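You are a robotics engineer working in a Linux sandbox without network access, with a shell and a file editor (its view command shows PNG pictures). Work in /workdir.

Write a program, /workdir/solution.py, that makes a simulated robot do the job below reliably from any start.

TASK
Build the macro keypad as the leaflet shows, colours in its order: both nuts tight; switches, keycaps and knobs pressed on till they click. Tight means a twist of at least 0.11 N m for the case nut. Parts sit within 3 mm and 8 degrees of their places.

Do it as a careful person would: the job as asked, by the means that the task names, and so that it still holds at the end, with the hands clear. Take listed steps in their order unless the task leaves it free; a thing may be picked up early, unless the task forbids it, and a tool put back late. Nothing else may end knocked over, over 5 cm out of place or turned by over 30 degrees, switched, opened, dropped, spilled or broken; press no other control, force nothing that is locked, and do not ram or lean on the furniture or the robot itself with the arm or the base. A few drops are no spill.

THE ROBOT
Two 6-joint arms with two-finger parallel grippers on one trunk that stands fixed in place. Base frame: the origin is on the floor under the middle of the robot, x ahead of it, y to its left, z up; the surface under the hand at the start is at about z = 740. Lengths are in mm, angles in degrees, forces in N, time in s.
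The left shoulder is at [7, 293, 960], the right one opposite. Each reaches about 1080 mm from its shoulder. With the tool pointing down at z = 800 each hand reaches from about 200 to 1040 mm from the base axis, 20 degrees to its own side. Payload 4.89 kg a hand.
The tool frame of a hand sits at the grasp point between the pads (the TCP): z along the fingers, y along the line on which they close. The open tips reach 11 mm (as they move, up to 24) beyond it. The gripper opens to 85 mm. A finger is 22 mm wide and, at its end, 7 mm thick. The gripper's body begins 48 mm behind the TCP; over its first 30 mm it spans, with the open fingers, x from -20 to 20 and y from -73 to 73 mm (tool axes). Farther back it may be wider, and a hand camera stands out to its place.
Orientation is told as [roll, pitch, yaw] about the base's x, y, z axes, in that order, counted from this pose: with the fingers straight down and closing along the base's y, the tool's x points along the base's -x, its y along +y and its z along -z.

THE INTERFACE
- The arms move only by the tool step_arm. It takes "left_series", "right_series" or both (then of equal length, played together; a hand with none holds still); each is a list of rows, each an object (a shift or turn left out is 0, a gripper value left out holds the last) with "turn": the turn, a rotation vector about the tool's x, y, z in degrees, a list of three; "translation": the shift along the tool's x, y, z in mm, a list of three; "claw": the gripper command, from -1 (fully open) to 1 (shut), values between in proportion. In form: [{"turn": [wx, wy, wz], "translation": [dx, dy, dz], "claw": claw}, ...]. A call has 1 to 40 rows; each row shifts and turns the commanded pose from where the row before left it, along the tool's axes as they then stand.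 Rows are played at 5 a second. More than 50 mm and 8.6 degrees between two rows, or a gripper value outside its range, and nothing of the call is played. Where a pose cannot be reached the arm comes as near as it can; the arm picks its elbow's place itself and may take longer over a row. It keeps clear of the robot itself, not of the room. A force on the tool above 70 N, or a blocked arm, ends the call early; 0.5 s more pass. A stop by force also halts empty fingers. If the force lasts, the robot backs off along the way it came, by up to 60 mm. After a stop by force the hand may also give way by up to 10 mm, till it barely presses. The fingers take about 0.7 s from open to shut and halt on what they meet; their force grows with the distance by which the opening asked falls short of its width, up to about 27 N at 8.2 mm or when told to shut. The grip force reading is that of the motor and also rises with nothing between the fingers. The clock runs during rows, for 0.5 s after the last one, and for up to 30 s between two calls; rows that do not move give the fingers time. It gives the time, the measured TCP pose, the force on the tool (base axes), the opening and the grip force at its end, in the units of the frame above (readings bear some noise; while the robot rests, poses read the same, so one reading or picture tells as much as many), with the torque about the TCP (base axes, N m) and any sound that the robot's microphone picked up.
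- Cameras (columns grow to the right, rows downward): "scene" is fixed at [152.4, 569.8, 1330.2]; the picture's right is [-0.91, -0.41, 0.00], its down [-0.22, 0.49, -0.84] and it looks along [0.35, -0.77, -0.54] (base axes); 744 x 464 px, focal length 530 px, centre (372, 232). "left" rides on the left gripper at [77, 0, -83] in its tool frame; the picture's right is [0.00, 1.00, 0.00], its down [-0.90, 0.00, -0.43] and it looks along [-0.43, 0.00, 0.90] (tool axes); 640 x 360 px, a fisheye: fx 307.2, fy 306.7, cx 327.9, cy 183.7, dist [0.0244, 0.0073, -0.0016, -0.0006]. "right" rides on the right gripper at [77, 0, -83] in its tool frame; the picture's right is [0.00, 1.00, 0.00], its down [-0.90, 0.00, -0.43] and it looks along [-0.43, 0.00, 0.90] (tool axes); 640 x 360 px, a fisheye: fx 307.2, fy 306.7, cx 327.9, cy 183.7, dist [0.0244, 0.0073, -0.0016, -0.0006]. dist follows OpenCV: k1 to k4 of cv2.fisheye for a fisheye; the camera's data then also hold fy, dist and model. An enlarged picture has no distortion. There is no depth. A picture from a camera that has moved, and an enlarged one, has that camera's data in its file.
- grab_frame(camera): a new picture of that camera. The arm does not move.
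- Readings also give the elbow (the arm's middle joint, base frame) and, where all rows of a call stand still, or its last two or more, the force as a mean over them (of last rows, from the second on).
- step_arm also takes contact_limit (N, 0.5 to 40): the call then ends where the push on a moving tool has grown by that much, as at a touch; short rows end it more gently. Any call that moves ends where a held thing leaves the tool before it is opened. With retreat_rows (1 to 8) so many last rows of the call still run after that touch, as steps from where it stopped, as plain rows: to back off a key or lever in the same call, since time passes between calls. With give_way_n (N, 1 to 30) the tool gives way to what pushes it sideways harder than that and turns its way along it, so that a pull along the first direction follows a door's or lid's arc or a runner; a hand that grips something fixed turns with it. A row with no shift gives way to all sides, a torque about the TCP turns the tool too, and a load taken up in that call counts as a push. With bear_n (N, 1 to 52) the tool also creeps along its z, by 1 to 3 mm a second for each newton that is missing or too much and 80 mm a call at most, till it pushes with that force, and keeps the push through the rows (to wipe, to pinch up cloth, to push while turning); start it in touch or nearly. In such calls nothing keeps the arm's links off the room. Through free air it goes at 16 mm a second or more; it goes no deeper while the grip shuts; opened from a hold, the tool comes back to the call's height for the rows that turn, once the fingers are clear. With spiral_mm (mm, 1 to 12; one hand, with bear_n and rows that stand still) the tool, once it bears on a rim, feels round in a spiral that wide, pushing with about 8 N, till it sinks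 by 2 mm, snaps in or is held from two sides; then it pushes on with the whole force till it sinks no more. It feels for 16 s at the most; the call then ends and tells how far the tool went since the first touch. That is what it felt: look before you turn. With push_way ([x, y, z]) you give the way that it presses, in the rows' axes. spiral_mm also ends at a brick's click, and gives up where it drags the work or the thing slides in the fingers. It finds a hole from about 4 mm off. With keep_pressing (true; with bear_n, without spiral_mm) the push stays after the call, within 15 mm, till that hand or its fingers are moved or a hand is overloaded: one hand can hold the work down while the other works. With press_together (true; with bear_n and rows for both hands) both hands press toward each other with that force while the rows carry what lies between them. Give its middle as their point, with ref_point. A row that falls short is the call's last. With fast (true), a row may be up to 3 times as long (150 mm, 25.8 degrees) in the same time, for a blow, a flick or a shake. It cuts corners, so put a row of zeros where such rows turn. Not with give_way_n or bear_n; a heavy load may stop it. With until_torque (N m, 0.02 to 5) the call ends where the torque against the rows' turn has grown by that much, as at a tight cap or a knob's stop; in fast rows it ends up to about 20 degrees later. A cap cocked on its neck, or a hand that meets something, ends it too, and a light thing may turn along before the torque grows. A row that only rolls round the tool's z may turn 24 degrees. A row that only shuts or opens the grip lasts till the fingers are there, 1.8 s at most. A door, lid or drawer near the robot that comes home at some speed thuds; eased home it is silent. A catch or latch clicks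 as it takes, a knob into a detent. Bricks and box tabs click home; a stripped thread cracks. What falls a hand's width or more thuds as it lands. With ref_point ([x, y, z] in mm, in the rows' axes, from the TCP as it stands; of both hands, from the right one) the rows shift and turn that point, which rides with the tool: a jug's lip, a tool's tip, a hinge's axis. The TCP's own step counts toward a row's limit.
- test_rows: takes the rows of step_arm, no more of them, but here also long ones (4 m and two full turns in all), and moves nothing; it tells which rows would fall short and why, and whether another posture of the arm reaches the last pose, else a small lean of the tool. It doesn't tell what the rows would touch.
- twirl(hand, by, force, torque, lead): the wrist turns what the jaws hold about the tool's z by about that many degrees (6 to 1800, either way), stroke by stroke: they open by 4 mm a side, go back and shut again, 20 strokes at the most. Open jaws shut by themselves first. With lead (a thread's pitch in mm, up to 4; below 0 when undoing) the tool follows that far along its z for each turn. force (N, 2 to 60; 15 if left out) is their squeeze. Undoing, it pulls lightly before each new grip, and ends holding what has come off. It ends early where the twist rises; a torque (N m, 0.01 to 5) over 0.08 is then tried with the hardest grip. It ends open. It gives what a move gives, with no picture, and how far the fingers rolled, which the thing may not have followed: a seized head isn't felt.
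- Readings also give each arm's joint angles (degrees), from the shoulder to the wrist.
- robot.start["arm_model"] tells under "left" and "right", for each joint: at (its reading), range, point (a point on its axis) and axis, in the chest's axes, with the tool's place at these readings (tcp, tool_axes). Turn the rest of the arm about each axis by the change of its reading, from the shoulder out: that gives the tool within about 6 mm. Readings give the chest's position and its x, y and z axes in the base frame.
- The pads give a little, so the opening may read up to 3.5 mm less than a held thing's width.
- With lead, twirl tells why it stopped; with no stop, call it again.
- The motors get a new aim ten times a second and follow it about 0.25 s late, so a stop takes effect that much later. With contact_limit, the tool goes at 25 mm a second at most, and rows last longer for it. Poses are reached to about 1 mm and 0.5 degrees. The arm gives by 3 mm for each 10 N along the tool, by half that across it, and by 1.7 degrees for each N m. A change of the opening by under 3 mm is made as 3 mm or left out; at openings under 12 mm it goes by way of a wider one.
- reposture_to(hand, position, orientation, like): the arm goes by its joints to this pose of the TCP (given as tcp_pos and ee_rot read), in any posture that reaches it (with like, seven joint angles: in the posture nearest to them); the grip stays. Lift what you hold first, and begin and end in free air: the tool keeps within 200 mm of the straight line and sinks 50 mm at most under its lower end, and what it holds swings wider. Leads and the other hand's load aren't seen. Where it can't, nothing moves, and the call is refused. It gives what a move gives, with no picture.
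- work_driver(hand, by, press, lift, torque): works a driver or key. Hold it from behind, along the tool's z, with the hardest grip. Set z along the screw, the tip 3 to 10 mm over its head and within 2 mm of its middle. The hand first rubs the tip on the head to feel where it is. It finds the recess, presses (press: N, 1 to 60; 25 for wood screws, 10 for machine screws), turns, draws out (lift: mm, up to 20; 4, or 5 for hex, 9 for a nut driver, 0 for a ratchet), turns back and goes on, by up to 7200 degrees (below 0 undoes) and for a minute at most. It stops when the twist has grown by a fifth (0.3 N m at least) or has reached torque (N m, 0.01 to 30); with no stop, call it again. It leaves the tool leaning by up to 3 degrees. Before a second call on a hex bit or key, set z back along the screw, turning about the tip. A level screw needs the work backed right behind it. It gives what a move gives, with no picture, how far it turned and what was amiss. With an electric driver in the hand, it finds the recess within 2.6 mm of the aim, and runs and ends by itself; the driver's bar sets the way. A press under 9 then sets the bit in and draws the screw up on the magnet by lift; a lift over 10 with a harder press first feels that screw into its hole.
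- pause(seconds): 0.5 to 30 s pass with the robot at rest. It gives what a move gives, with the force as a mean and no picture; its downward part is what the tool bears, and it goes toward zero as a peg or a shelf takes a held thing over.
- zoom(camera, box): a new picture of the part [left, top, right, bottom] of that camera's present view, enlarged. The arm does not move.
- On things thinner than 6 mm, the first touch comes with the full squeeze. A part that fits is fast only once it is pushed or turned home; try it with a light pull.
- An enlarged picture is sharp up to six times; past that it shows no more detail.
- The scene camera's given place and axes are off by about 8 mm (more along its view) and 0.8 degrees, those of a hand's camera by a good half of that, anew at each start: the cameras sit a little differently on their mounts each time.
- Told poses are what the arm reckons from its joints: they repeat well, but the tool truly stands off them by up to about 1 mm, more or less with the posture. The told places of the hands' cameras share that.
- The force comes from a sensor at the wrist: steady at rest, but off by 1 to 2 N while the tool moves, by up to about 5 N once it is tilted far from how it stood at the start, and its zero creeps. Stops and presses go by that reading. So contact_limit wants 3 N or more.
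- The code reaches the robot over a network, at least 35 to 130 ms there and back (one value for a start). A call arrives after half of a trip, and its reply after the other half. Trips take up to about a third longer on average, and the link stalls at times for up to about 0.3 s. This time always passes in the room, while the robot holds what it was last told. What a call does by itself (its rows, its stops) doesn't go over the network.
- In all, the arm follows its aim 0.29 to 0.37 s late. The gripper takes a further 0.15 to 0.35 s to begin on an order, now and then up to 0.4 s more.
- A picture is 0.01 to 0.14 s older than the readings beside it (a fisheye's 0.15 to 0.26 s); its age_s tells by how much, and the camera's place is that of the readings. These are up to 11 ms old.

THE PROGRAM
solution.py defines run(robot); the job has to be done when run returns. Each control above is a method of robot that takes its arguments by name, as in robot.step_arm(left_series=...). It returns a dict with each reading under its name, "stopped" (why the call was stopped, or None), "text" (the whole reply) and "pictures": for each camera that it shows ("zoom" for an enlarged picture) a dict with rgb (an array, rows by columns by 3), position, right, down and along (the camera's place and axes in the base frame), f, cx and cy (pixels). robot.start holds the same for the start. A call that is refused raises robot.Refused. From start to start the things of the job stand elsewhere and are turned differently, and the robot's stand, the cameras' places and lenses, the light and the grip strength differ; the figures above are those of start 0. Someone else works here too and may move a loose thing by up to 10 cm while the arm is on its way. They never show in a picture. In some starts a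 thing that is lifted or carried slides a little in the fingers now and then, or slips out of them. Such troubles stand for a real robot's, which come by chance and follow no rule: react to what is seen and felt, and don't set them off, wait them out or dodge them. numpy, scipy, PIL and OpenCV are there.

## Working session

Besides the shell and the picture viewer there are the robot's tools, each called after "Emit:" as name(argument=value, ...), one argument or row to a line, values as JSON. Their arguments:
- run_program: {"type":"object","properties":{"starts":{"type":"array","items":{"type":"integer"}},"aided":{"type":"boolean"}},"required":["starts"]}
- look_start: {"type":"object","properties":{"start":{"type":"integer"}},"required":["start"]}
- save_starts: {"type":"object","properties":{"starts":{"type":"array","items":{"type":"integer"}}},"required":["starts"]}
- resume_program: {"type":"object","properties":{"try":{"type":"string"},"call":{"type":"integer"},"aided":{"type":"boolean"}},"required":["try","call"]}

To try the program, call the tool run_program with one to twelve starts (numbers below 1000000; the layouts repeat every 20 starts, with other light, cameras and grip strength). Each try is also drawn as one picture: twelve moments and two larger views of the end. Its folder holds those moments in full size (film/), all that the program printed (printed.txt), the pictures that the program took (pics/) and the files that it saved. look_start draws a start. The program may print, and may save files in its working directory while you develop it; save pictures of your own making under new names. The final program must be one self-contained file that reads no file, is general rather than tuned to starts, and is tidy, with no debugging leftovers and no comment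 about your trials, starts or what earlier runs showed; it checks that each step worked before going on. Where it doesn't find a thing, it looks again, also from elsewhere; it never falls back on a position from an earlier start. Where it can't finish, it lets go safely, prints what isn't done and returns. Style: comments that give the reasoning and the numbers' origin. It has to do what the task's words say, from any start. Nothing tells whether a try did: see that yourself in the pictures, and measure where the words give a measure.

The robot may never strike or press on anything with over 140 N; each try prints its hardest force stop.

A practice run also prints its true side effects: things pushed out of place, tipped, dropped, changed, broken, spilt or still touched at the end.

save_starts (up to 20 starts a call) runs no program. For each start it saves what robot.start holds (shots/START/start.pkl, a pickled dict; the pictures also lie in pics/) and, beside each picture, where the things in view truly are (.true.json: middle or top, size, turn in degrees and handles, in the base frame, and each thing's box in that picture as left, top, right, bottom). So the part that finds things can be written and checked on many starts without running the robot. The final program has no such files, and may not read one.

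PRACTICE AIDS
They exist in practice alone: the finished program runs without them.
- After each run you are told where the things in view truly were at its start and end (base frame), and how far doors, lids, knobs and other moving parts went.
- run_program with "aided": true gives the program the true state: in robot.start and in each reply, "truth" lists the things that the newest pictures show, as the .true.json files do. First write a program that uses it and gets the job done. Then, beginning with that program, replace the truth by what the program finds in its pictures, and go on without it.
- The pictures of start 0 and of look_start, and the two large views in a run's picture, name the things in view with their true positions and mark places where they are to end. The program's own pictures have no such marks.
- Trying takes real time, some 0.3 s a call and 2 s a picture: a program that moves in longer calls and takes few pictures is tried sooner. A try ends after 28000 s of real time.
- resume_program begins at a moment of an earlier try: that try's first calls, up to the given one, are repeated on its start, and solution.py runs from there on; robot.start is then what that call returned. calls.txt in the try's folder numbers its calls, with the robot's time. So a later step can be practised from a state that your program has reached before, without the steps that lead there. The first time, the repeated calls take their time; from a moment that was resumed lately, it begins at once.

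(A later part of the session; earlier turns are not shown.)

```bash
cd /workdir; cat src/40_hand.py
```

```text
# ---------------------------------------------------------------------------------------------
# A hand: its form, its reach, its moves and its camera. The gripper's sizes were measured in
# pictures of it; the arm's come from robot.start["arm_model"].
# ---------------------------------------------------------------------------------------------

FULL_WIDTH = 85.2
CAMERA_TILT = 25.5
MOUNT = Pose([76.8, 0, -83.1], turn(Y * -CAMERA_TILT) @ turn(Z * 90))  # the camera in the tool frame, as told
ARM_BASE = np.array([60, 420, 0])  # the left arm's, from the chest
REST = np.array([420, 500, 1050])  # where the left hand waits while the other works
SHARED_Y = 265  # how far a hand may cross to the other's side; the camera then passes the waiting hand
ARM_OFFSET, ARM_LENGTH, WRIST_LINK, TOOL_LENGTH, WRIST_RADIUS = 134, 817, 100, 242, 55


def tip_depth(width):
    """How far the tips reach beyond the TCP: they swing on links of 57.5 mm."""
    return np.sqrt(57.49 ** 2 - (width / 2 - 5.7) ** 2) - 33


@functools.lru_cache(None)
def fingers(width):
    """The fingers' shape in the tool frame, at an opening in whole mm."""
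    tip, solids = tip_depth(width), []
    for side in (1, -1):
        def y(*beyond):
            return side * (width / 2 + np.array(beyond))
        pad = box((-11, 11), y(0, 6.5), (tip, tip - 37))
        holder = [box((-7.5, 7.5), y(6.5, 11), [tip - 6.5]), box((-7.5, 7.5), y(6.5, 13), (tip - 12, tip - 40))]
        links = [box((-14, 14), y(0, 13), [tip - 37]), box((-14, 14), y(0, 30), (tip - 47, tip - 55)),
                 box((-20, 20), (side * 10, side * 73), (-62, -72))]
        solids += [[pad], holder, links]
    return Shape(solids)


@functools.lru_cache(None)
def gripper(width):
    """The fingers with all that is behind them."""
    body = [box((-20, 20), (-37, 37), [-60]), circle(37.5, -100), circle(40, -190)]
    plug = box((-54, -30), (-18, 18), (-85, -122))
    camera = [box([x], (-15, 15), [z]) for x, z in ((89, -85), (99, -106), (63, -94), (73, -120))]
    return Shape([[solid] for solid in fingers(width).solids] + [body, [plug], camera])


def finger_edges(width):
    """Points on the pads' outline as the hand's camera sees it.

    Gives them with the outline's direction and with the direction away from the black gripper.
    """
    tip, lines = tip_depth(width), []
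    for s in (1, -1):
        y = s * (width / 2 + 0.02)
        lines += [((11, y + s * 1.5, tip - 3.17), (11, y + s * 5.5, tip - 3.17), Z, 5),
                  ((11, y + s * 6.48, tip - 4), (11, y + s * 6.48, tip - 7), s * Y, 3),
                  ((6, y, tip + 0.35), (-6, y, tip + 0.35), -s * Y, 6),
                  ((-11, y, tip - 6), (-11, y, tip - 34), -s * Y, 14),
                  ((-11, y + s * 0.8, tip - 37), (-11, y + s * 2.2, tip - 37), -Z, 3)]
    rows = [(point, unit(np.subtract(b, a)), out) for a, b, out, count in lines for point in np.linspace(a, b, count)]
    return [np.array(column) for column in zip(*rows)]


def fit_mount(views, widths):
    """Where the camera truly sits, from pictures of the fingers, and the share of edges met."""
    def mount(x):
        return MOUNT * Pose(x[:3], turn(x[3:]))

    def seen(view, x):
        return View(None, view.f, view.centre, mount(x))

    def outward(view, x, points, directions, out):
        uv, normal = seen(view, x).normals(points, directions)
        return uv, normal * np.sign(((seen(view, x).project(points + 0.1 * out) - uv) * normal).sum(1))[:, None]

    models = [finger_edges(width) for width in widths]
    greys = [view.rgb.mean(2).astype(np.float32) for view in views]
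    # First every shift of up to 13 mm, for the most steps from dark to bright across the outline.
    shifts, score = box(*[np.arange(-13, 14.0)] * 3), 0
    for view, grey, model in zip(views, greys, models):
        normal = outward(view, np.zeros(6), *model)[1]
        uv = seen(view, np.zeros(6)).project(model[0] - (shifts @ MOUNT.R.T)[:, None])
        image = cv2.GaussianBlur(np.log(grey + 10), (0, 0), 2)
        score = score + np.clip(sample(image, uv + 3 * normal) - sample(image, uv - 3 * normal), -0.5, 0.5).sum(1)
    x = np.r_[shifts[np.argmax(score)], 0, 0, 0]
    for span in (7, 4, 2.5):
        found = []
        for view, grey, model in zip(views, greys, models):
            uv, normal = outward(view, x, *model)
            k = np.arange(-span - 1, span + 1.01, 0.5)
            profile = sample(cv2.GaussianBlur(grey, (0, 0), 1), uv[:, None] + normal[:, None] * k[:, None])
            rise = profile[:, 2:] - profile[:, :-2]
            best = np.clip(np.argmax(rise, 1), 1, rise.shape[1] - 2)
            offset, height, peaked = peak_of(rise, best)
            found.append((uv + normal * (k[best + 1] + 0.5 * offset)[:, None], normal, peaked & (height > 3)))

        def errors(x):
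            return np.concatenate([((seen(view, x).project(model[0]) - uv) * normal).sum(1) * good
                                   for view, model, (uv, normal, good) in zip(views, models, found)] + [0.3 * x[3:]])
        x = least_squares(errors, x, loss="cauchy", f_scale=span / 8).x
    met = (np.abs(errors(x)[:-3]) < 0.7) & np.concatenate([good for _, _, good in found])
    # The fingers' sizes fix the fit only up to a constant; this one makes views from all sides agree.
    return mount(x + [0, -0.15, -0.7, -0.12, 0, 0]), met.mean()


def fit_swivel(mount, shape, pose, views):
    """The mount turned about the TCP till views from all sides agree on a level shape, and the quality.

    This is the one way in which the fingers alone leave it loose, by about half a degree.
    """
    def effects(view, points, pull):
        yaw, swivel = np.cross(points - pose.p, pull)[:, 2], np.cross(pull, points - tools[view].p) @ tools[view].R
        return np.c_[pull[:, :2], np.radians(yaw), np.radians(swivel)]

    tools = {view: view.camera * mount.inverse() for view in views}
    moved = np.zeros(6)
    for reach in (3, 2, 1.5, 1, 0.7, 0.5, 0.5):
        step, quality = edge_step(shape, pose, views, reach, effects, (10, 10, 10, 0.4, 0.8, 0.4), moved)
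        moved += step
        pose = pose.turned(turn(Z * step[2]), pose.p).shifted([*step[:2], 0])
        mount = Pose(R=turn(step[3:])) * mount
        for view in views:
            view.camera = tools[view] * mount
    return mount, quality


class Hand:
    def __init__(self, robot, side):
        self.robot, self.side, self.sign = robot, side, 1 if side == "left" else -1
        self.base = robot.start["chest position"] + ARM_BASE * [1, self.sign, 1]
        self.rest = Pose(REST * [1, self.sign, 1], DOWN)
        self.mount, self.white = MOUNT, np.ones(3)
        self.thing = self.hold = None  # what it holds, and that thing's pose in the tool frame
        self.grip_width = self.clicks = 0
        self.read(robot.start)
        self.aim = self.pose  # the commanded pose, from which the next row goes on

    def read(self, reply):
        self.stopped = reply.get("stopped") or ""
        self.clicks += any(sound in reply.get("text", "").partition("heard")[2] for sound in ("snap", "click"))
        turned = Rotation.from_euler("xyz", reply[self.side + "_ee_rot"], degrees=True).as_matrix()
        self.pose = Pose(reply[self.side + "_tcp_pos"], turned @ DOWN)
        self.width = reply[self.side + "_width"]
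        self.force = np.array(reply[self.side + "_force"])

    # Reach

    def arm_axes(self, p, z):
        """The wrist's centre, the arm's sideways axis and the axis of the wrist's middle joint."""
        wrist = p - TOOL_LENGTH * z
        out = wrist - self.base
        heading = np.arctan2(out[1], out[0]) + self.sign * np.arcsin(min(1, ARM_OFFSET / np.hypot(*out[:2])))
        across = np.array([-np.sin(heading), np.cos(heading), 0])
        return wrist, across, unit(np.cross(z, across))

    def unrolled(self, p, z):
        """The tool's axes with the last joint at zero."""
        x = -self.arm_axes(p, z)[2]
        return np.c_[x, np.cross(z, x), z]

    def roll(self, pose):
        return Pose(R=self.unrolled(pose.p, pose.R[:, 2]).T @ pose.R).yaw

    def wrist_points(self, pose):
        wrist, across, middle = self.arm_axes(pose.p, pose.R[:, 2])
        inner = wrist - WRIST_LINK * middle
        return np.array([wrist, inner, inner + self.sign * ARM_OFFSET * across])

    def reaches(self, pose):
        """With some way left to each limit.

        These are the arm's own base (met at a stretch of 140), the stretched arm, the straight
        wrist, the roll's end at 175, and the other arm as it waits (met 255 from its base).
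        """
        across = self.arm_axes(pose.p, pose.R[:, 2])[1]
        stretch = np.linalg.norm(self.wrist_points(pose)[2] - self.base)
        return (160 < stretch < ARM_LENGTH - 10 and abs(pose.R[:, 2] @ across) < 0.93 and abs(self.roll(pose)) < 168
                and self.sign * pose.p[1] > -SHARED_Y and np.linalg.norm(pose.p[:2] - self.base[:2] * [1, -1]) > 300)

    # Moves

    def way(self, start, goal, step=45):
        """Poses along a straight line, one for each row. The roll never goes round its far end."""
        tilt = turn_vector(turn_onto(start.R[:, 2], goal.R[:, 2]))
        first, last = self.roll(start), self.roll(goal)
        count = max(1, int(np.ceil(np.linalg.norm(goal.p - start.p) / step)))
        while True:
            poses = []
            for t in np.arange(1, count + 1) / count:
                p, z = start.p + t * (goal.p - start.p), turn(t * tilt) @ start.R[:, 2]
                poses.append(Pose(p, self.unrolled(p, z) @ turn(Z * (first + t * (last - first)))))
            largest = max(np.linalg.norm(turn_vector(a.R.T @ b.R)) for a, b in zip([start] + poses, poses))
            if largest < 8.3:
                return poses
            count = max(count + 1, int(count * largest / 8.3))

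    def rows(self, poses, width=None):
        rows = []
        for pose in poses:
            step = self.aim.inverse() * pose
            rows.append({"translation": step.p.tolist(), "turn": turn_vector(step.R).tolist()})
            self.aim = pose
        if width is not None:  # the opening is nearly linear in the command; these points are measured
            rows[0]["claw"] = float(np.interp(width, (0, 17.2, 30.4, 42.4, 64.3, FULL_WIDTH),
                                              (1, 0.6, 0.3, 0, -0.5, -1)))
        return rows

    def settle(self):
        """Keeps the aim true to where the arm says that it is."""
        off, turned = self.pose.p - self.aim.p, turn_vector(self.pose.R @ self.aim.R.T)
        if np.linalg.norm(off) > 2.5 or np.linalg.norm(turned) > 1:
            self.aim = self.pose
        elif np.linalg.norm(self.force) < 3:  # the arm scatters by 0.3 mm, so only a share is taken over
            self.aim = Pose(self.aim.p + 0.4 * off, turn(0.4 * turned) @ self.aim.R)

    def call(self, control, **arguments):
        try:
            return getattr(self.robot, control)(**arguments)
        except self.robot.Refused as refusal:
            self.aim = self.pose
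            raise Trouble(f"{control} was refused: {refusal}")

    def play(self, rows, **options):
        self.read(self.call("step_arm", **{self.side + "_series": rows}, **options))
        if "the measured one" in self.stopped:
            self.aim = self.pose
        elif self.stopped or "bear_n" in options:  # the aim ends as far along the tool as it got
            self.aim = self.aim.shifted(self.aim.R[:, 2] * (self.aim.inverse()(self.pose.p))[2])
        self.settle()
        if self.thing and self.width < self.grip_width - 3:
            thing, self.thing = self.thing, None
            self.set_width(0)
            if self.width < 1.5:
                raise Trouble(f"the {thing} left the fingers")
            self.thing, self.grip_width = thing, self.width
            raise Trouble(f"the {thing} has turned in the fingers")

    def follow(self, poses, width=None):
        """Goes through free air; the last rows stand still, so that the arm catches up."""
        poses, stops = poses + 2 * poses[-1:], 0
        while poses:
            leg, poses = poses[:40], poses[40:]
            self.play(self.rows(leg, width))
            if self.stopped:
                stops += 1
                if "left the tool" not in self.stopped or stops > 2:
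                    raise Trouble(f"the {self.side} arm was stopped: {self.stopped}")
                # Something came free that only touched the fingers, or what is held is still there.
                k = np.argmin([np.linalg.norm(pose.p - self.pose.p) for pose in leg])
                poses = self.way(self.aim, leg[k]) + leg[k:] + poses

    def move(self, goal, width=None, step=45):
        self.follow(self.way(self.aim, goal, step), width)

    def feel_to(self, goal, step):
        """Goes slowly along the tool and stops at a touch. Gives the way that is left.

        A jolt of the arm or some rubbing stops it too, but then it gets farther at the next go.
        """
        if np.linalg.norm(goal.p - self.pose.p) > 30 * step:
            raise Trouble(f"the {self.side} arm didn't get to where it was sent")
        left = np.inf
        for _ in range(6):
            self.play(self.rows(self.way(self.aim, goal, step) + [goal]), contact_limit=5)
            before, left = left, self.way_to(goal)
            if not self.stopped or left < 2 or before - left < 1:
                break
        return left

    def way_to(self, goal):
        """How far ahead of the tool a pose lies."""
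        return float(self.pose.inverse()(goal.p)[2])

    def press(self, force):
        """Pushes along the tool for a second."""
        self.play([{}] * 5, bear_n=force)

    def set_width(self, width):
        self.play(self.rows([self.aim], width))
        if self.stopped:  # a rebound of the fingers counts as a loss and ends the call
            self.play(self.rows([self.aim], width))

    def let_go(self, gap):
        self.thing = None
        self.set_width(min(FULL_WIDTH, self.width + 2 * gap))

    # Camera

    def zoom(self, u, v, half):
        """Enlarges a square of the camera's frame, as near to a pixel as the frame allows."""
        u, v = np.clip((u, v), half, (640 - half, 360 - half)).tolist()
        picture = self.call("zoom", camera=self.side, box=[u - half, v - half, u + half, v + half])["pictures"]["zoom"]
        blockers = [(fingers(round(self.width)), self.pose)]
        if self.thing:
            blockers.append((self.thing.kind, self.pose * self.hold))
        # The tool's reading is steadier than the camera's told place. Pixel centres lie at halves.
        return View(np.float32(picture["rgb"] / self.white), picture["f"],
                    (picture["cx"] - 0.5, picture["cy"] - 0.5), self.pose * self.mount, blockers)

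    def look(self, point, size):
        """An enlarged picture about `size` mm wide around a point."""
        ray = (self.pose * self.mount).inverse()(point)
        off_axis = np.radians(angle(ray, Z))
        uv = np.array([327.9, 183.7]) + 307 * off_axis * (1 + 0.0244 * off_axis ** 2) * unit(ray[:2])
        return self.zoom(*uv, min(179, round(307 * np.arctan(size / 2 / np.linalg.norm(ray)))))

    def calibrate(self):
        """Finds the camera's true place from the fingers; they need a bright ground behind them."""
        views, widths = [], []
        for width in (FULL_WIDTH, 42.4):
            self.set_width(width)
            views.append(self.zoom(328, 290, 160))
            widths.append(self.width)
        self.mount, met = fit_mount(views, widths)
        return met
```

```bash
cd /workdir; cat src/50_bench.py
```

```text
# ---------------------------------------------------------------------------------------------
# The bench: what is known to lie where, and how much room there is.
# ---------------------------------------------------------------------------------------------

# The points, 1 mm apart in the case's frame, at which pictures of the keypad are compared.
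KEYPAD_FIELD = np.dstack([*np.mgrid[-29:30, -121:122], np.full((59, 243), PLATE_TOP + 8)])


class Bench:
    def __init__(self):
        self.keypad = Thing(CASE, Pose())  # the case with all that is in it, as one thing
        self.face = CASE  # what shows on top of it, which is what the next part has to meet
        self.built = []  # the parts that are in place, with their poses in the case's frame
        self.things = []  # the loose parts
        self.missing = []  # the names of the small parts that the survey didn't find
        self.phantoms = []  # things of a survey that a close look didn't find
        self.uncovered = False  # whether something that lay on other things was lifted since the survey
        self.mat = self.leaflet = None
        self.map = self.clutter = None  # an overhead picture, and the depth (mm) inside other things

    def add_built(self, thing, seat):
        self.built.append(Thing(thing.kind, seat, thing.colour))
        self.keypad.kind = combined([Thing(CASE, Pose())] + self.built)
        on_top = [part for part in self.built if part.pose.p[2] >= PLATE_Z]
        self.face = combined([Thing(PINS, Pose())] + on_top) if on_top else self.keypad.kind

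    # Reading the survey

    def read(self, views, middle):
        """Makes the list of things anew from survey pictures around a point; the last two are of the keypad."""
        def hide(shape, pose):
            for view in views + whole:
                view.blockers.append((shape, pose))

        former, self.things, self.uncovered, whole = self.things, [], False, []
        self.map = Overhead(views, middle, (360, 500), MAT_Z + 8, 1.0)
        if self.mat is None:  # mat and leaflet stand square to the bench, the leaflet behind the mat
            square = np.arange(-8, 9.0)
            self.mat = find_large(MAT, views, middle, TABLE_Z, (130, 200), square)[0]
            self.leaflet = find_large(LEAFLET, views, self.mat((144 + 45, 0, 0)), TABLE_Z, (35, 120), square)[0]
        hide(LEAFLET, self.leaflet.shifted(X * 12))  # its pictures look like parts; its foot may touch one
        self.find_case(views, middle)
        rags = self.find_rags(views, middle)
        # Parts are found best with the keypad hidden, but one that has slipped may lie on it.
        whole, views = views, [view.behind(self.keypad.kind, self.keypad.pose) for view in views]
        for kind in (BOARD, PLATE, BATTERY, WEIGHT):
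            if not any(part.kind is kind for part in self.built):
                found = self.find_part(kind, views, views, np.r_[middle[:2], MAT_Z + 5 * (kind is BOARD)], (320, 450))
                if found[1] < 0.42:
                    fallen = self.find_part(kind, whole[-2:], whole, self.keypad.pose.p + Z * 14, (70, 130))
                    stayed = [self.fit_part(kind, thing.pose, whole) for thing in former if thing.kind is kind]
                    found = max(found, fallen, *stayed, key=lambda pair: pair[1])
                if found[1] > 0.28 + 0.1 * self.doubts(found[0]):
                    self.things.append(found[0])
                    hide(kind, found[0].pose)
        top = Overhead(whole[-2:], self.keypad.pose.p, (70, 160), MAT_Z + PLATE_TOP + 8, 1.0)
        guesses = [self.guesses_at(whole, top, spot) for spot in small_spots(top) if self.over_keypad(spot)]
        top = Overhead(views, middle, (360, 500), MAT_Z + 8, 1.0)
        self.share_out(guesses + [self.guesses_at(views, self.map, spot) for spot in small_spots(top)])
        self.find_clutter(top, rags)

    def find_case(self, views, middle):
        fits = [find_large(self.keypad.kind, views, middle, MAT_Z, (250, 350)),
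                refine(self.keypad.kind, self.keypad.pose, views, FLAT, (3, 2, 1.5, 1))]
        pose, quality = max(fits, key=lambda fit: fit[1])
        if quality < 0.2:
            raise Trouble("the case can't be seen")
        # Its outline is the same both ways round. While it is empty its bright studs tell the way.
        ends = (pose, pose * Pose(R=turn(Z * 180)))
        if self.built:
            self.keypad.pose = min(ends, key=lambda end: abs(wrap(end.yaw - self.keypad.pose.yaw)))
        else:
            studs = Shape(STUD_RODS)
            self.keypad.pose = min(ends, key=lambda end: paint_of(CASE, pixels_of(studs, end, views)).mean())

    def find_rags(self, views, middle):
        """Coloured patches wider than any part. They are kept out of the search for parts."""
        top = Overhead(views, middle, (360, 500), MAT_Z + 8, 1.0)
        patches = np.uint8(coloured(top.rgb, 0.3) & top.clear)
        cores = cv2.morphologyEx(patches, cv2.MORPH_OPEN, cv2.getStructuringElement(cv2.MORPH_ELLIPSE, (65, 65)))
        for outline in cv2.findContours(cores, cv2.RETR_EXTERNAL, cv2.CHAIN_APPROX_SIMPLE)[0]:
            rim = top.ground(cv2.approxPolyDP(cv2.convexHull(outline), 3, True)[:, 0], top.z)
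            for view in views:
                view.blockers.append((Shape([[rim, rim - Z]]), Pose()))
        return cores > 0

    def find_part(self, kind, first_views, views, middle, reach):
        """A large part around a point, and the quality. Some of the views serve for the first guess."""
        if kind is PLATE:
            return self.fit_part(kind, find_holes(first_views, middle, reach), views)
        return self.fit_part(kind, find_large(kind, first_views, middle, middle[2], reach)[0], views)

    def fit_part(self, kind, rough, views):
        pose, quality = fit_large(kind, rough, views, self.supports(rough(kind.middle)))
        return Thing(kind, pose), quality

    def guesses_at(self, views, top, spot):
        """For each small part that may lie at a spot: its score and the thing."""
        views = sorted((view for view in views if view.shows(spot + circle(12, 0)).mean() > 0.6),
                       key=lambda view: angle(view.camera.p - spot, Z))
        views = views[:1] + [view for view in views if np.linalg.norm(view.camera.p - views[0].camera.p) > 20][:1]
        guesses = {}
        for kind, bonus in likely_kinds(top, spot).items() if views else ():
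            pose, score = fit_small(kind, views, spot, self.supports(spot))
            thing = Thing(kind, pose, cap_colour(pose, views) if kind is CAP else None)
            built = [Thing(part.kind, self.keypad.pose * part.pose) for part in self.built if part.kind is kind]
            if all(np.linalg.norm((part.middle - thing.middle)[:2]) > 8 for part in built):
                guesses[str(thing)] = (score + bonus - 0.25 * self.doubts(thing) - 0.2 * self.over_keypad(spot), thing)
        return guesses

    def doubts(self, thing):
        """How often a close look has failed to find such a thing at its place."""
        near = 10 if thing.kind in SMALL else 30  # about half its width
        return sum(other.kind is thing.kind and np.linalg.norm(other.middle - thing.middle) < near
                   for other in self.phantoms)

    def share_out(self, guesses):
        """Gives each small part that is still wanted one of the spots, for the best sum of scores."""
        wanted = ["nut", "knob"] * 2 + ["switch"] * 6 + [f"{colour} cap" for colour in CAP_HUES]
        for thing in self.built:
            if thing.kind in SMALL:
                wanted.remove(str(thing))
        scores = np.array([[guess.get(name, (0, None))[0] for name in wanted] for guess in guesses])
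        self.missing = list(wanted)
        for k, slot in zip(*linear_sum_assignment(-scores.reshape(len(guesses), len(wanted)))):
            if scores[k, slot] > 0.85:
                self.things.append(guesses[k][wanted[slot]][1])
                self.missing.remove(wanted[slot])

    def add_stray(self, name, before, after):
        """Takes the greatest change between two pictures of the keypad for a part that is missing."""
        colour, _, noun = name.rpartition(" ")
        kind = next(kind for kind in SMALL if kind.name == noun)
        change = np.linalg.norm(after / np.median(after / before) - before, axis=2)  # the exposure varies
        change = cv2.GaussianBlur(np.minimum(change, 3), (0, 0), 5, borderType=cv2.BORDER_CONSTANT)
        spots = self.keypad.pose(KEYPAD_FIELD)
        for thing in self.things + self.phantoms:
            change[np.linalg.norm((spots - thing.middle)[..., :2], axis=2) < 15] = 0
        spot = spots[np.unravel_index(change.argmax(), change.shape)]
        if change.max() > 1:  # the cameras' grain and the hand's scatter make up to 0.6
            self.things.append(Thing(kind, Pose(spot - kind.middle), colour or None))

    def find_clutter(self, top, rags):
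        """Whatever else is coloured or dark, such as rags and the board's rests."""
        value = self.map.rgb.max(2)
        usual = cv2.medianBlur(np.uint8(np.clip(value, 0, 255)), 61)
        odd = (coloured(self.map.rgb, 0.35) | (value < 0.5 * usual)) & top.clear
        for thing in self.things:
            odd &= ~self.map.cover(thing.kind, thing.pose, 3 if thing.kind in (WEIGHT, BATTERY) else 6)
        odd = cv2.morphologyEx(np.uint8(odd), cv2.MORPH_OPEN, np.ones((6, 6))) | rags
        odd = cv2.morphologyEx(odd, cv2.MORPH_CLOSE, np.ones((9, 9)))
        self.clutter = cv2.distanceTransform(odd, cv2.DIST_L2, 5) - cv2.distanceTransform(1 - odd, cv2.DIST_L2, 5)

    # Room

    def on_mat(self, points):
        """How far inside the mat's rim points are; negative outside."""
        return -(np.abs(self.mat.inverse()(points)[..., :2]) - MAT.points.max(0)[:2]).max(-1)

    def floors(self, point):
        """The heights on which something at this point may rest."""
        inside = self.on_mat(point)
        return [z for z, possible in ((MAT_Z, inside > -5), (TABLE_Z, inside < 5)) if possible]

    def over_keypad(self, point):
        return bool((np.abs(self.keypad.pose.inverse()(point)[:2]) < CASE.points.max(0)[:2] + 2).all())

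    def supports(self, point):
        """Like floors, but on the keypad its levels: holes, plate, switches, caps; or pockets, tray, rim."""
        if not self.over_keypad(point):
            return self.floors(point)
        if any(part.kind is PLATE for part in self.built):
            return [MAT_Z + z for z in (PLATE_Z + 1, PLATE_TOP, 32, 43.5)]
        return [MAT_Z + z for z in (POCKET_Z, BOARD_Z, PLATE_Z, RIM_Z)]

    def room(self, points, limit, without=None):
        """How near points come to anything rigid, up to a limit. The floor counts only if touched."""
        if points[:, 2].min() < TABLE_Z + 1:
            return -1.0
        limit = (-self.on_mat(points[points[:, 2] < MAT_Z + 1])).min(initial=limit)
        for thing in [self.keypad, Thing(LEAFLET, self.leaflet)] + self.things:
            if thing is not without:
                limit = thing.kind.distance(thing.pose, points, limit)
        return limit

    def clutter_depth(self, points):
        """How far points reach into the clutter, taken as heaps as steep as a crumpled rag."""
        inside = sample(self.clutter, self.map.project(points)[:, None])[:, 0]
        heap = np.minimum(np.minimum(3 * (inside + 2), 11 + 0.8 * inside), 150)
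        floor = np.where(self.on_mat(points) > 0, MAT_Z, TABLE_Z)
        return float(np.minimum(inside + 2, floor + heap - points[:, 2]).max())

    def lying_on(self, thing):
        """The loose things that cover some of this one."""
        above = np.vstack([thing.pose(thing.kind.cloud) + Z * lift for lift in (4, 8, 14)])
        return [other for other in self.things if other.middle[2] > thing.middle[2] + 3
                and other.kind.distance(other.pose, above, 2) < 1]

    def free_places(self, kind, R):
        """Poses with these axes in which a part lies flat and free, with the room that is left."""
        # No farther from the mat than the parts were laid out, so that the bench is there.
        for spot in self.mat(box(np.arange(-270, 130, 15), np.arange(-330, 331, 15), [0])):
            floor = self.floors(spot)[0]
            pose = kind.resting(R, spot, floor)
            outline = pose(kind.cloud)
            inside = self.on_mat(outline)
            if (inside.min() > 6 or inside.max() < -10) and self.clutter_depth(outline * [1, 1, 0]) < -8:
                room = self.room(outline + 2 * Z, 25)
                if room > 7:
                    yield pose, room
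```

```bash
cd /workdir; cat src/60_handling.py
```

```text
# ---------------------------------------------------------------------------------------------
# Handling: choosing a grasp, looking closely, picking up, and setting a part down elsewhere.
# A choice has a cost; one point is about as bad as losing a millimetre of room.
# ---------------------------------------------------------------------------------------------

class Grasp(NamedTuple):
    hand: Hand
    tool: Pose  # in the thing's frame
    width: float
    gap: float = 4  # on each side, before the fingers close


class Fitting(NamedTuple):
    """How a part is held on its way into the keypad, and what it meets there."""
    width: float
    tips: float  # how far above the part's foot the fingertips stay
    places: list  # where the fingers may take it, the best first
    yaws: tuple  # of the closing line, from the part's y
    rim: float  # the height above its seat at which it sticks if it misses
    stop: float  # the height above its seat at which lowering ends if it has gone in


MIDDLE, ASIDE = [(0, 0)], [(0, 0), (2.5, 0), (-2.5, 0)]  # a finger is wider than the key pitch
FITTINGS = {
    # The pockets leave no room for fingers: these two drop in from where the tips reach the tray.
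    # Closing fingers rebound, and ride up over a wide part unless they overlap it by 6 mm or so.
    WEIGHT: Fitting(56, 3, [(x, 0) for x in (0, 5, -5)], (0,), 10.2, 7.6),
    BATTERY: Fitting(46, 3, [(x, 0) for x in (0, 5, -5)], (0, 180), 10.2, 7.6),
    # The board fills the tray, so it is held by a shaft, with the pads bearing its long end.
    BOARD: Fitting(6, 11.1, SHAFTS, (0, 180), 17.8, 0.3),
    PLATE: Fitting(44, 2, [(0, y) for y in (0, 30, -30, 60, -60)], (90, -90), 16.2, 2.4),
    NUT: Fitting(17.8, 5, MIDDLE, (0,), 8.2, 6),
    SWITCH: Fitting(14, 9.8, ASIDE, (0,), 8, 1.6),
    CAP: Fitting(18, 1.5, ASIDE, (0,), 3.8, 2.1),
    KNOB: Fitting(19.6, 5, MIDDLE, (0,), 9.7, 1),
}


def likenesses(kind):
    """The turns after which a part is the same again."""
    return [Pose(R=turn(Z * yaw)) for yaw in range(0, 360, kind.period or 15)]


def clearance(kind):
    """How far a part is lifted off its place: a small one by its own height, a large one may sag."""
    return 20 if kind in SMALL else HOVER


def upright_holds(kind):
    """(cost, tool pose in the part's frame) for the holds in which it can be built in."""
    fitting = FITTINGS[kind]
    return [(0.5 * k, Pose([*place, fitting.tips + tip_depth(fitting.width)], turn(Z * yaw) @ DOWN))
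            for k, place in enumerate(fitting.places) for yaw in fitting.yaws]


def web_holds():
    """(cost, tool pose, width) for holds on the plate that need no room beside it.

    A corner of each finger reaches 5 mm into a key hole, and they close on the web between the two.
    From its underside they lean with the camera low, which leaves them the way to turn it over.
    """
    web = np.r_[np.mean(KEYS[-2:], axis=0), 3]
    return [(10, face * Pose(web - R @ [-11 * side, 0, tip_depth(5)], R), 5)
            for face, side, lean in ((Pose(), 1, 44), (PLATE.flip, -1, -48))
            for R in (turn(Z * yaw) @ turn(Y * lean) @ DOWN for yaw in (0, 180))]


def any_holds(thing):
    """(cost, tool pose in the part's frame, width) for all holds on a part, however it lies."""
    kind, down = thing.kind, -thing.pose.R[2]
    closings = [turn(Z * yaw) @ Y for yaw in range(0, 360, 90 if kind.period else 10)] + [Z, -Z]
    for y in closings:
        if abs(y @ down) > (0.72 if kind.period or abs(y[2]) else 0.2):
            continue
        width = np.ptp(kind.points @ y)
        for lean in range(-35, 36, 7):
            z = turn(y * lean) @ unit(down - y * (y @ down))
            R = np.c_[np.cross(y, z), y, z]
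            for beyond, aside in itertools.product((4.5, 2.5, 0.5), (0, 3, -3, 6, -6)):
                cost = 0.05 * angle(z, down) + 10 * abs(y @ down) + (4.5 - beyond) + 0.4 * abs(aside) + 5 * abs(y[2])
                if width < 70 and angle(z, down) < 48:
                    yield cost, Pose(kind.middle + R @ [aside, 0, beyond - tip_depth(width)], R), width


def best_slant(kind, tool, width):
    """How far to slant the tool, camera up, so that a part in this hold is set down best.

    Gives a cost with it: most for each further regrasp, and some for what is left to gravity.
    """
    base = np.ptp(kind.solids[0][np.abs(kind.solids[0][:, 2]) < 0.1, 0]) / 2
    tipping = np.degrees(np.arctan(base / kind.middle[2]))  # from a greater tilt it falls onto its side
    options = []
    for slant in range(-28, 65, 4):  # past 64 degrees the gripper's plug meets the bench
        axes = turn(Y * slant) @ DOWN
        part = Pose(R=axes) * tool.inverse()
        spare = (fingers(round(width)).points @ axes[2]).min() - part(kind.points)[:, 2].min()
        if spare > 1.8:
            if part.tilt <= (0.6 * tipping if kind in SMALL else tipping - 5):
                options.append((0.2 * part.tilt + 0.03 * abs(slant), slant))
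            elif kind.radius < 100 and 75 < part.tilt < (110 if kind in SMALL else 100):  # on its side, half way
                options.append((60 + 0.2 * abs(part.tilt - 88) + 0.03 * abs(slant), slant))
    return min(options, default=(np.inf, 0))


class Handler(Mover):
    def __init__(self, robot):
        super().__init__(robot)
        self.misses = []  # for each grasp that failed: the tool's pose, and where the part lay

    def misses_at(self, thing):
        return sum(np.linalg.norm(place - thing.middle) < 12 for _, place in self.misses)

    def risk(self, hand, pose, width, without=None):
        """The cost of a tool pose and of the straight way into it; infinite if it can't be had."""
        if not (hand.reaches(pose) and hand.reaches(pose.back(HOVER + 15))):
            return np.inf
        points = self.skin(hand, pose, width)
        if pose.R[2, 2] > -0.97:
            points = np.vstack([points - pose.R[:, 2] * by for by in (0, 15, 30)])
        room = self.bench.room(points, 6, without)
        if room < 0.5:
            return np.inf
        repeats = sum(np.linalg.norm(miss.p - pose.p) < 8 and angle(miss.R[:, 2], pose.R[:, 2]) < 10
                      and abs(miss.R[:, 1] @ pose.R[:, 1]) > 0.93 for miss, _ in self.misses)
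        across = max(0, -hand.sign * pose.p[1] - 150)  # far on the other side, the other hand does better
        return (12 / room + 0.5 * max(0, self.bench.clutter_depth(points) + 4) + 15 * repeats
                + 0.005 * abs(hand.roll(pose)) + 0.03 * across)

    def grasp_risk(self, thing, grasp):
        """With a little more for a long way or turn, so that the hand at work is kept."""
        hand, pose = grasp.hand, thing.pose * grasp.tool
        effort = 0.005 * (np.linalg.norm(hand.aim.p - pose.p) + abs(hand.roll(pose) - hand.roll(hand.aim)))
        return self.risk(hand, pose, grasp.width + 2 * grasp.gap) + effort

    def plan_seat(self, thing, grasp, seat):
        """Of the like poses at a seat (in the case's frame), the one with most room, and its cost."""
        def risk(place):
            lifted = place.shifted(Z * FITTINGS[thing.kind].stop * (thing.kind not in SMALL))
            tool = self.bench.keypad.pose * lifted * grasp.tool
            return sum(self.risk(grasp.hand, tool, grasp.width + extra, thing) for extra in (0, 6)) / 2
        return cheapest([(0, seat * like) for like in likenesses(thing.kind)], risk)

    def plan_direct(self, thing, seat):
        """The best grasp that takes a part straight to its seat (or None), and its cost."""
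        steep = thing.pose.tilt > (3 if thing.kind in SMALL else 25)
        if steep or self.bench.lying_on(thing) or self.misses_at(thing) % 4 > 1:  # after two misses, try another way
            return None, np.inf
        width, options = FITTINGS[thing.kind].width, []
        for hand, (cost, tool) in itertools.product(self.hands, upright_holds(thing.kind)):
            cost += self.plan_seat(thing, Grasp(hand, tool, width), seat)[1]
            options += [(cost, Grasp(hand, like * tool, width, gap))
                        for like in likenesses(thing.kind) for gap in (4, 2)]
        return cheapest(options, lambda grasp: self.grasp_risk(thing, grasp))

    def plan_look(self, thing):
        """A grasp of the air over a part, from before which it can be looked at."""
        options = []
        for hand, lean, yaw, lift in itertools.product(self.hands, (0, 25, 45, -25), range(0, 360, 45), (0, 30, 60)):
            outward = turn(unit(np.cross(thing.middle - hand.base, Z)) * lean)  # a leaning tool reaches farther
            tool = Pose(thing.middle + Z * lift, outward @ turn(Z * yaw) @ DOWN)
            options.append((0.1 * lift + 0.3 * abs(lean), Grasp(hand, thing.pose.inverse() * tool, 20)))
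        grasp = cheapest(options, lambda grasp: self.grasp_risk(thing, grasp))[0]
        if grasp is None:
            raise Trouble(f"the {thing} is out of reach")
        return grasp

    def plan_relay(self, thing):
        """The best grasp for setting a part down elsewhere, upright if it can be (or None)."""
        kind = thing.kind
        holds = [] if kind is BOARD else web_holds() if kind is PLATE else list(any_holds(thing))
        if thing.pose.tilt < 55:
            holds += [(cost, like * tool, FITTINGS[kind].width)
                      for cost, tool in upright_holds(kind) for like in likenesses(kind)]
        options = []
        for cost, tool, width in holds:
            if (thing.pose * tool)(fingers(round(width)).points)[:, 2].min() > TABLE_Z + 1:
                cost += best_slant(kind, tool, width)[0]
                options += [(cost, Grasp(hand, tool, width, gap)) for hand in self.hands for gap in (4, 2)]
        return cheapest(options, lambda grasp: self.grasp_risk(thing, grasp))[0]

    def plan_setting_down(self, thing, grasp, near):
        """A tool pose that sets the part down at a free place near a point, where both hands reach."""
        kind, hand = thing.kind, grasp.hand
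        slant = best_slant(kind, grasp.tool, grasp.width)[1]
        axes = [turn(Z * yaw) @ turn(Y * slant) @ DOWN @ grasp.tool.R.T for yaw in range(0, 360, 30)]
        options = []
        if kind in SMALL:  # the room around it doesn't depend on its turn
            places = [(kind.resting(R, pose(kind.middle), pose.p[2]), room)
                      for pose, room in self.bench.free_places(kind, np.eye(3)) for R in axes]
        else:
            places = [place for R in axes[::3] for place in self.bench.free_places(kind, R)]
        for pose, room in places:
            middle = pose(kind.middle)
            far = max(np.linalg.norm((middle - each.base)[:2]) for each in self.hands) > 860
            far |= abs(middle[1]) > SHARED_Y - 30
            options.append((0.02 * np.linalg.norm(middle - near) + 150 / room + 10 * far, pose * grasp.tool))
        tool = cheapest(options, lambda tool: self.risk(hand, tool, grasp.width + 12))[0]
        if tool is None:
            raise Trouble(f"there is no free place for the {thing}")
        return tool

    def plan_nudge(self, thing):
        """A level stroke of the shut fingers: the hand, the pose at which it meets the part, and the shift.

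        A part that hangs on the rim of its pocket is pushed downhill, any other into the open.
        """
        def risk(stroke):
            hand, touch, shift = stroke
            return self.risk(hand, touch.shifted(-3 * unit(shift)), 0) + self.risk(hand, touch.shifted(shift), 0, thing)

        outline = thing.pose(thing.kind.cloud) - thing.middle
        shifts = []
        for shift in circle(15, 0):
            moved = outline[outline[:, 2] > 0] + thing.middle + shift
            room = min(self.bench.room(moved, 15, thing), -self.bench.clutter_depth(moved * [1, 1, 0]))
            shifts.append((10 + 60 / max(1, room), shift))
        normal = thing.pose.R[:, 2]
        if thing.kind not in SMALL and self.bench.over_keypad(thing.middle) and abs(normal[2]) < 0.998:
            shifts.append((0, 5 * unit(normal * normal[2] * [1, 1, 0])))
        options = []
        for (cost, shift), tips in itertools.product(shifts, np.arange(-2, outline[:, 2].max() - 1.5, 2)):
            way = unit(shift)
            before = outline[(outline[:, 2] > tips) & (np.abs(outline @ np.cross(Z, way)) < 8)]
            if len(before):  # the narrow side of the fingers, 11 mm from their middle, does the pushing
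                p = thing.middle + way * ((before @ way).min() - 11) + Z * (tips + tip_depth(0))
                options += [(cost + 0.3 * tips, (hand, Pose(p, np.c_[x, np.cross(-Z, x), -Z]), shift))
                            for hand in self.hands for x in (way, -way)]
        return cheapest(options, risk)[0]

    # Looking closely

    def approach(self, thing, grasp):
        """Looks at a part from above and then from before the grasp, and fits its pose anew."""
        hand, width = grasp.hand, grasp.width + 2 * grasp.gap
        hover = (thing.pose * grasp.tool).back(HOVER)
        level = turn_onto(hover.R[:, 2], -Z) @ hover.R
        spot = thing.pose(grasp.tool.p * [1, 1, 0])
        stands = [(cost + 2 * (R is not level) + 0.05 * (z - TRAVEL_Z), Pose(spot, R) * Pose((x, y, spot[2] - z)))
                  for cost, x, y in ((0, -55, 0), (2, -20, 65), (2, -20, -65))
                  for z in (TRAVEL_Z, 890, 940) for R in (level, hover.R)]
        above = next((pose for _, pose in sorted(stands, key=lambda stand: stand[0])
                      if hand.reaches(pose) and self.is_free(hand, pose, width)), None)
        views = []
        for pose in (above or self.raised(hand, hover, 940), hover):
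            self.travel(hand, pose, width)
            views += self.views_of(hand, thing.kind, thing.pose)
        for view in views:
            view.blockers += [(other.kind, other.pose) for other in self.bench.things
                              if other is not thing and other.kind not in SMALL]
        self.measure(thing, views)

    def measure(self, thing, views):
        kind, floors = thing.kind, self.bench.supports(thing.middle)
        if kind in SMALL:
            pose, score = fit_small(kind, views, thing.middle, floors, closely=True)
            there = score > 1.12 and (kind is not CAP or cap_colour(pose, views) == thing.colour)
        else:
            pose, quality = fit_large(kind, thing.pose, views, floors)
            there = quality > 0.45 - 0.1 * min(2, self.bench.doubts(thing))  # less if a new survey insists
        if not there:
            self.bench.phantoms.append(thing)
            raise Trouble(f"the {thing} isn't where it was")
        thing.pose = pose

    # Picking up and setting down

    def reach_for(self, thing, grasp):
        """Brings the open fingers round a part."""
        hand, goal = grasp.hand, thing.pose * grasp.tool
        self.travel(hand, goal.back(HOVER), grasp.width + 2 * grasp.gap)
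        self.misses.append((goal, thing.middle))  # until it has worked
        if hand.feel_to(goal, 5) > 2:
            raise Trouble(f"the fingers touched something on their way to the {thing}")

    def pick(self, thing, grasp):
        hand, goal = grasp.hand, thing.pose * grasp.tool
        self.reach_for(thing, grasp)
        hand.set_width(0)
        if not -3.5 < hand.width - grasp.width < 2.5:  # the pads give by up to 3.5 mm
            trouble = Trouble(f"the fingers closed to {hand.width:.0f} mm at the {thing}")
            hand.set_width(max(hand.width + 6, grasp.width + 2 * grasp.gap))  # lest they lift what they caught
            raise trouble
        self.misses.pop()
        self.bench.things.remove(thing)
        self.bench.uncovered |= thing.kind is BOARD and thing.pose.p[2] > MAT_Z + 4
        hand.thing, hand.grip_width = thing, hand.width
        off = goal.inverse()(hand.pose.p) * [1, 0, 1]  # along y the fingers have centred the part
        hand.hold = grasp.tool.inverse().shifted(-off)
        hand.move(hand.aim.shifted(Z * clearance(thing.kind)), step=20)

    def relay(self, thing):
        """Moves a part that was just looked at to a free place, or else the part next to it.

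        Tells whether there was a way to do either.
        """
        grasp = self.plan_relay(thing)
        if grasp is None:
            outline = thing.pose(thing.kind.cloud)
            gaps = [(other.kind.distance(other.pose, outline, 25), other)
                    for other in self.bench.things if other is not thing]
            neighbour = cheapest([pair for pair in gaps if pair[0] < 25],
                                 lambda other: 0 if self.plan_relay(other) else np.inf)[0]
            return neighbour is not None and self.move_aside(neighbour)
        tool = self.plan_setting_down(thing, grasp, thing.middle)
        self.pick(thing, grasp)
        self.set_down(grasp.hand, tool)
        return True

    def move_aside(self, thing):
        self.approach(thing, self.plan_relay(thing) or self.plan_look(thing))
        return self.plan_relay(thing) is not None and self.relay(thing)

    def nudge(self, thing):
        """Pushes a part that can't be taken where it lies."""
        stroke = self.plan_nudge(thing)
        if stroke is None:
            raise Trouble(f"there is no room to take or to push the {thing}")
        hand, touch, shift = stroke
        start = touch.shifted(-3 * unit(shift))
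        self.misses.append((start, thing.middle))  # if it stays there, the next stroke is another
        self.travel(hand, start.back(HOVER), 0)
        if hand.feel_to(start, 5) > 2:
            raise Trouble(f"the fingers touched something on their way to the {thing}")
        hand.play(hand.rows(hand.way(start, touch.shifted(shift), 2) + 2 * [touch.shifted(shift)]), contact_limit=4)
        thing.pose = thing.pose.shifted((hand.pose.p - touch.p) * [1, 1, 0])
        hand.aim = hand.pose
        clear = hand.aim.shifted(-3 * unit(shift))
        hand.follow([clear, clear] + hand.way(clear, clear.back(HOVER), 20))

    def set_down(self, hand, tool):
        thing = hand.thing
        self.carry(hand, tool.shifted(Z * clearance(thing.kind)))
        for height, step in ((8, 5), (-0.3, 2)):
            hand.feel_to(tool.shifted(Z * height), step)
        thing.pose = hand.pose * hand.hold
        hand.let_go(4 if thing.kind is PLATE else 6)  # the fingers may be in its holes
        self.bench.things.append(thing)
        if thing.kind is PLATE and thing.pose.tilt > 45:  # rising fingers would push it back over its edge
            hand.move(hand.aim.shifted(-25 * unit(hand.aim.R[:, 2] * [1, 1, 0])), step=3)
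        hand.move(hand.aim.back(HOVER), step=20)
        if thing.pose.tilt < 75:  # it tips over its lowest edge onto its foot
            edge = min(thing.pose(thing.kind.points), key=lambda point: point[2])
            thing.pose = thing.pose.turned(turn_onto(thing.pose.R[:, 2], Z), edge)
            thing.pose = thing.kind.resting(thing.pose.R, thing.middle, self.bench.floors(thing.middle)[0])
```

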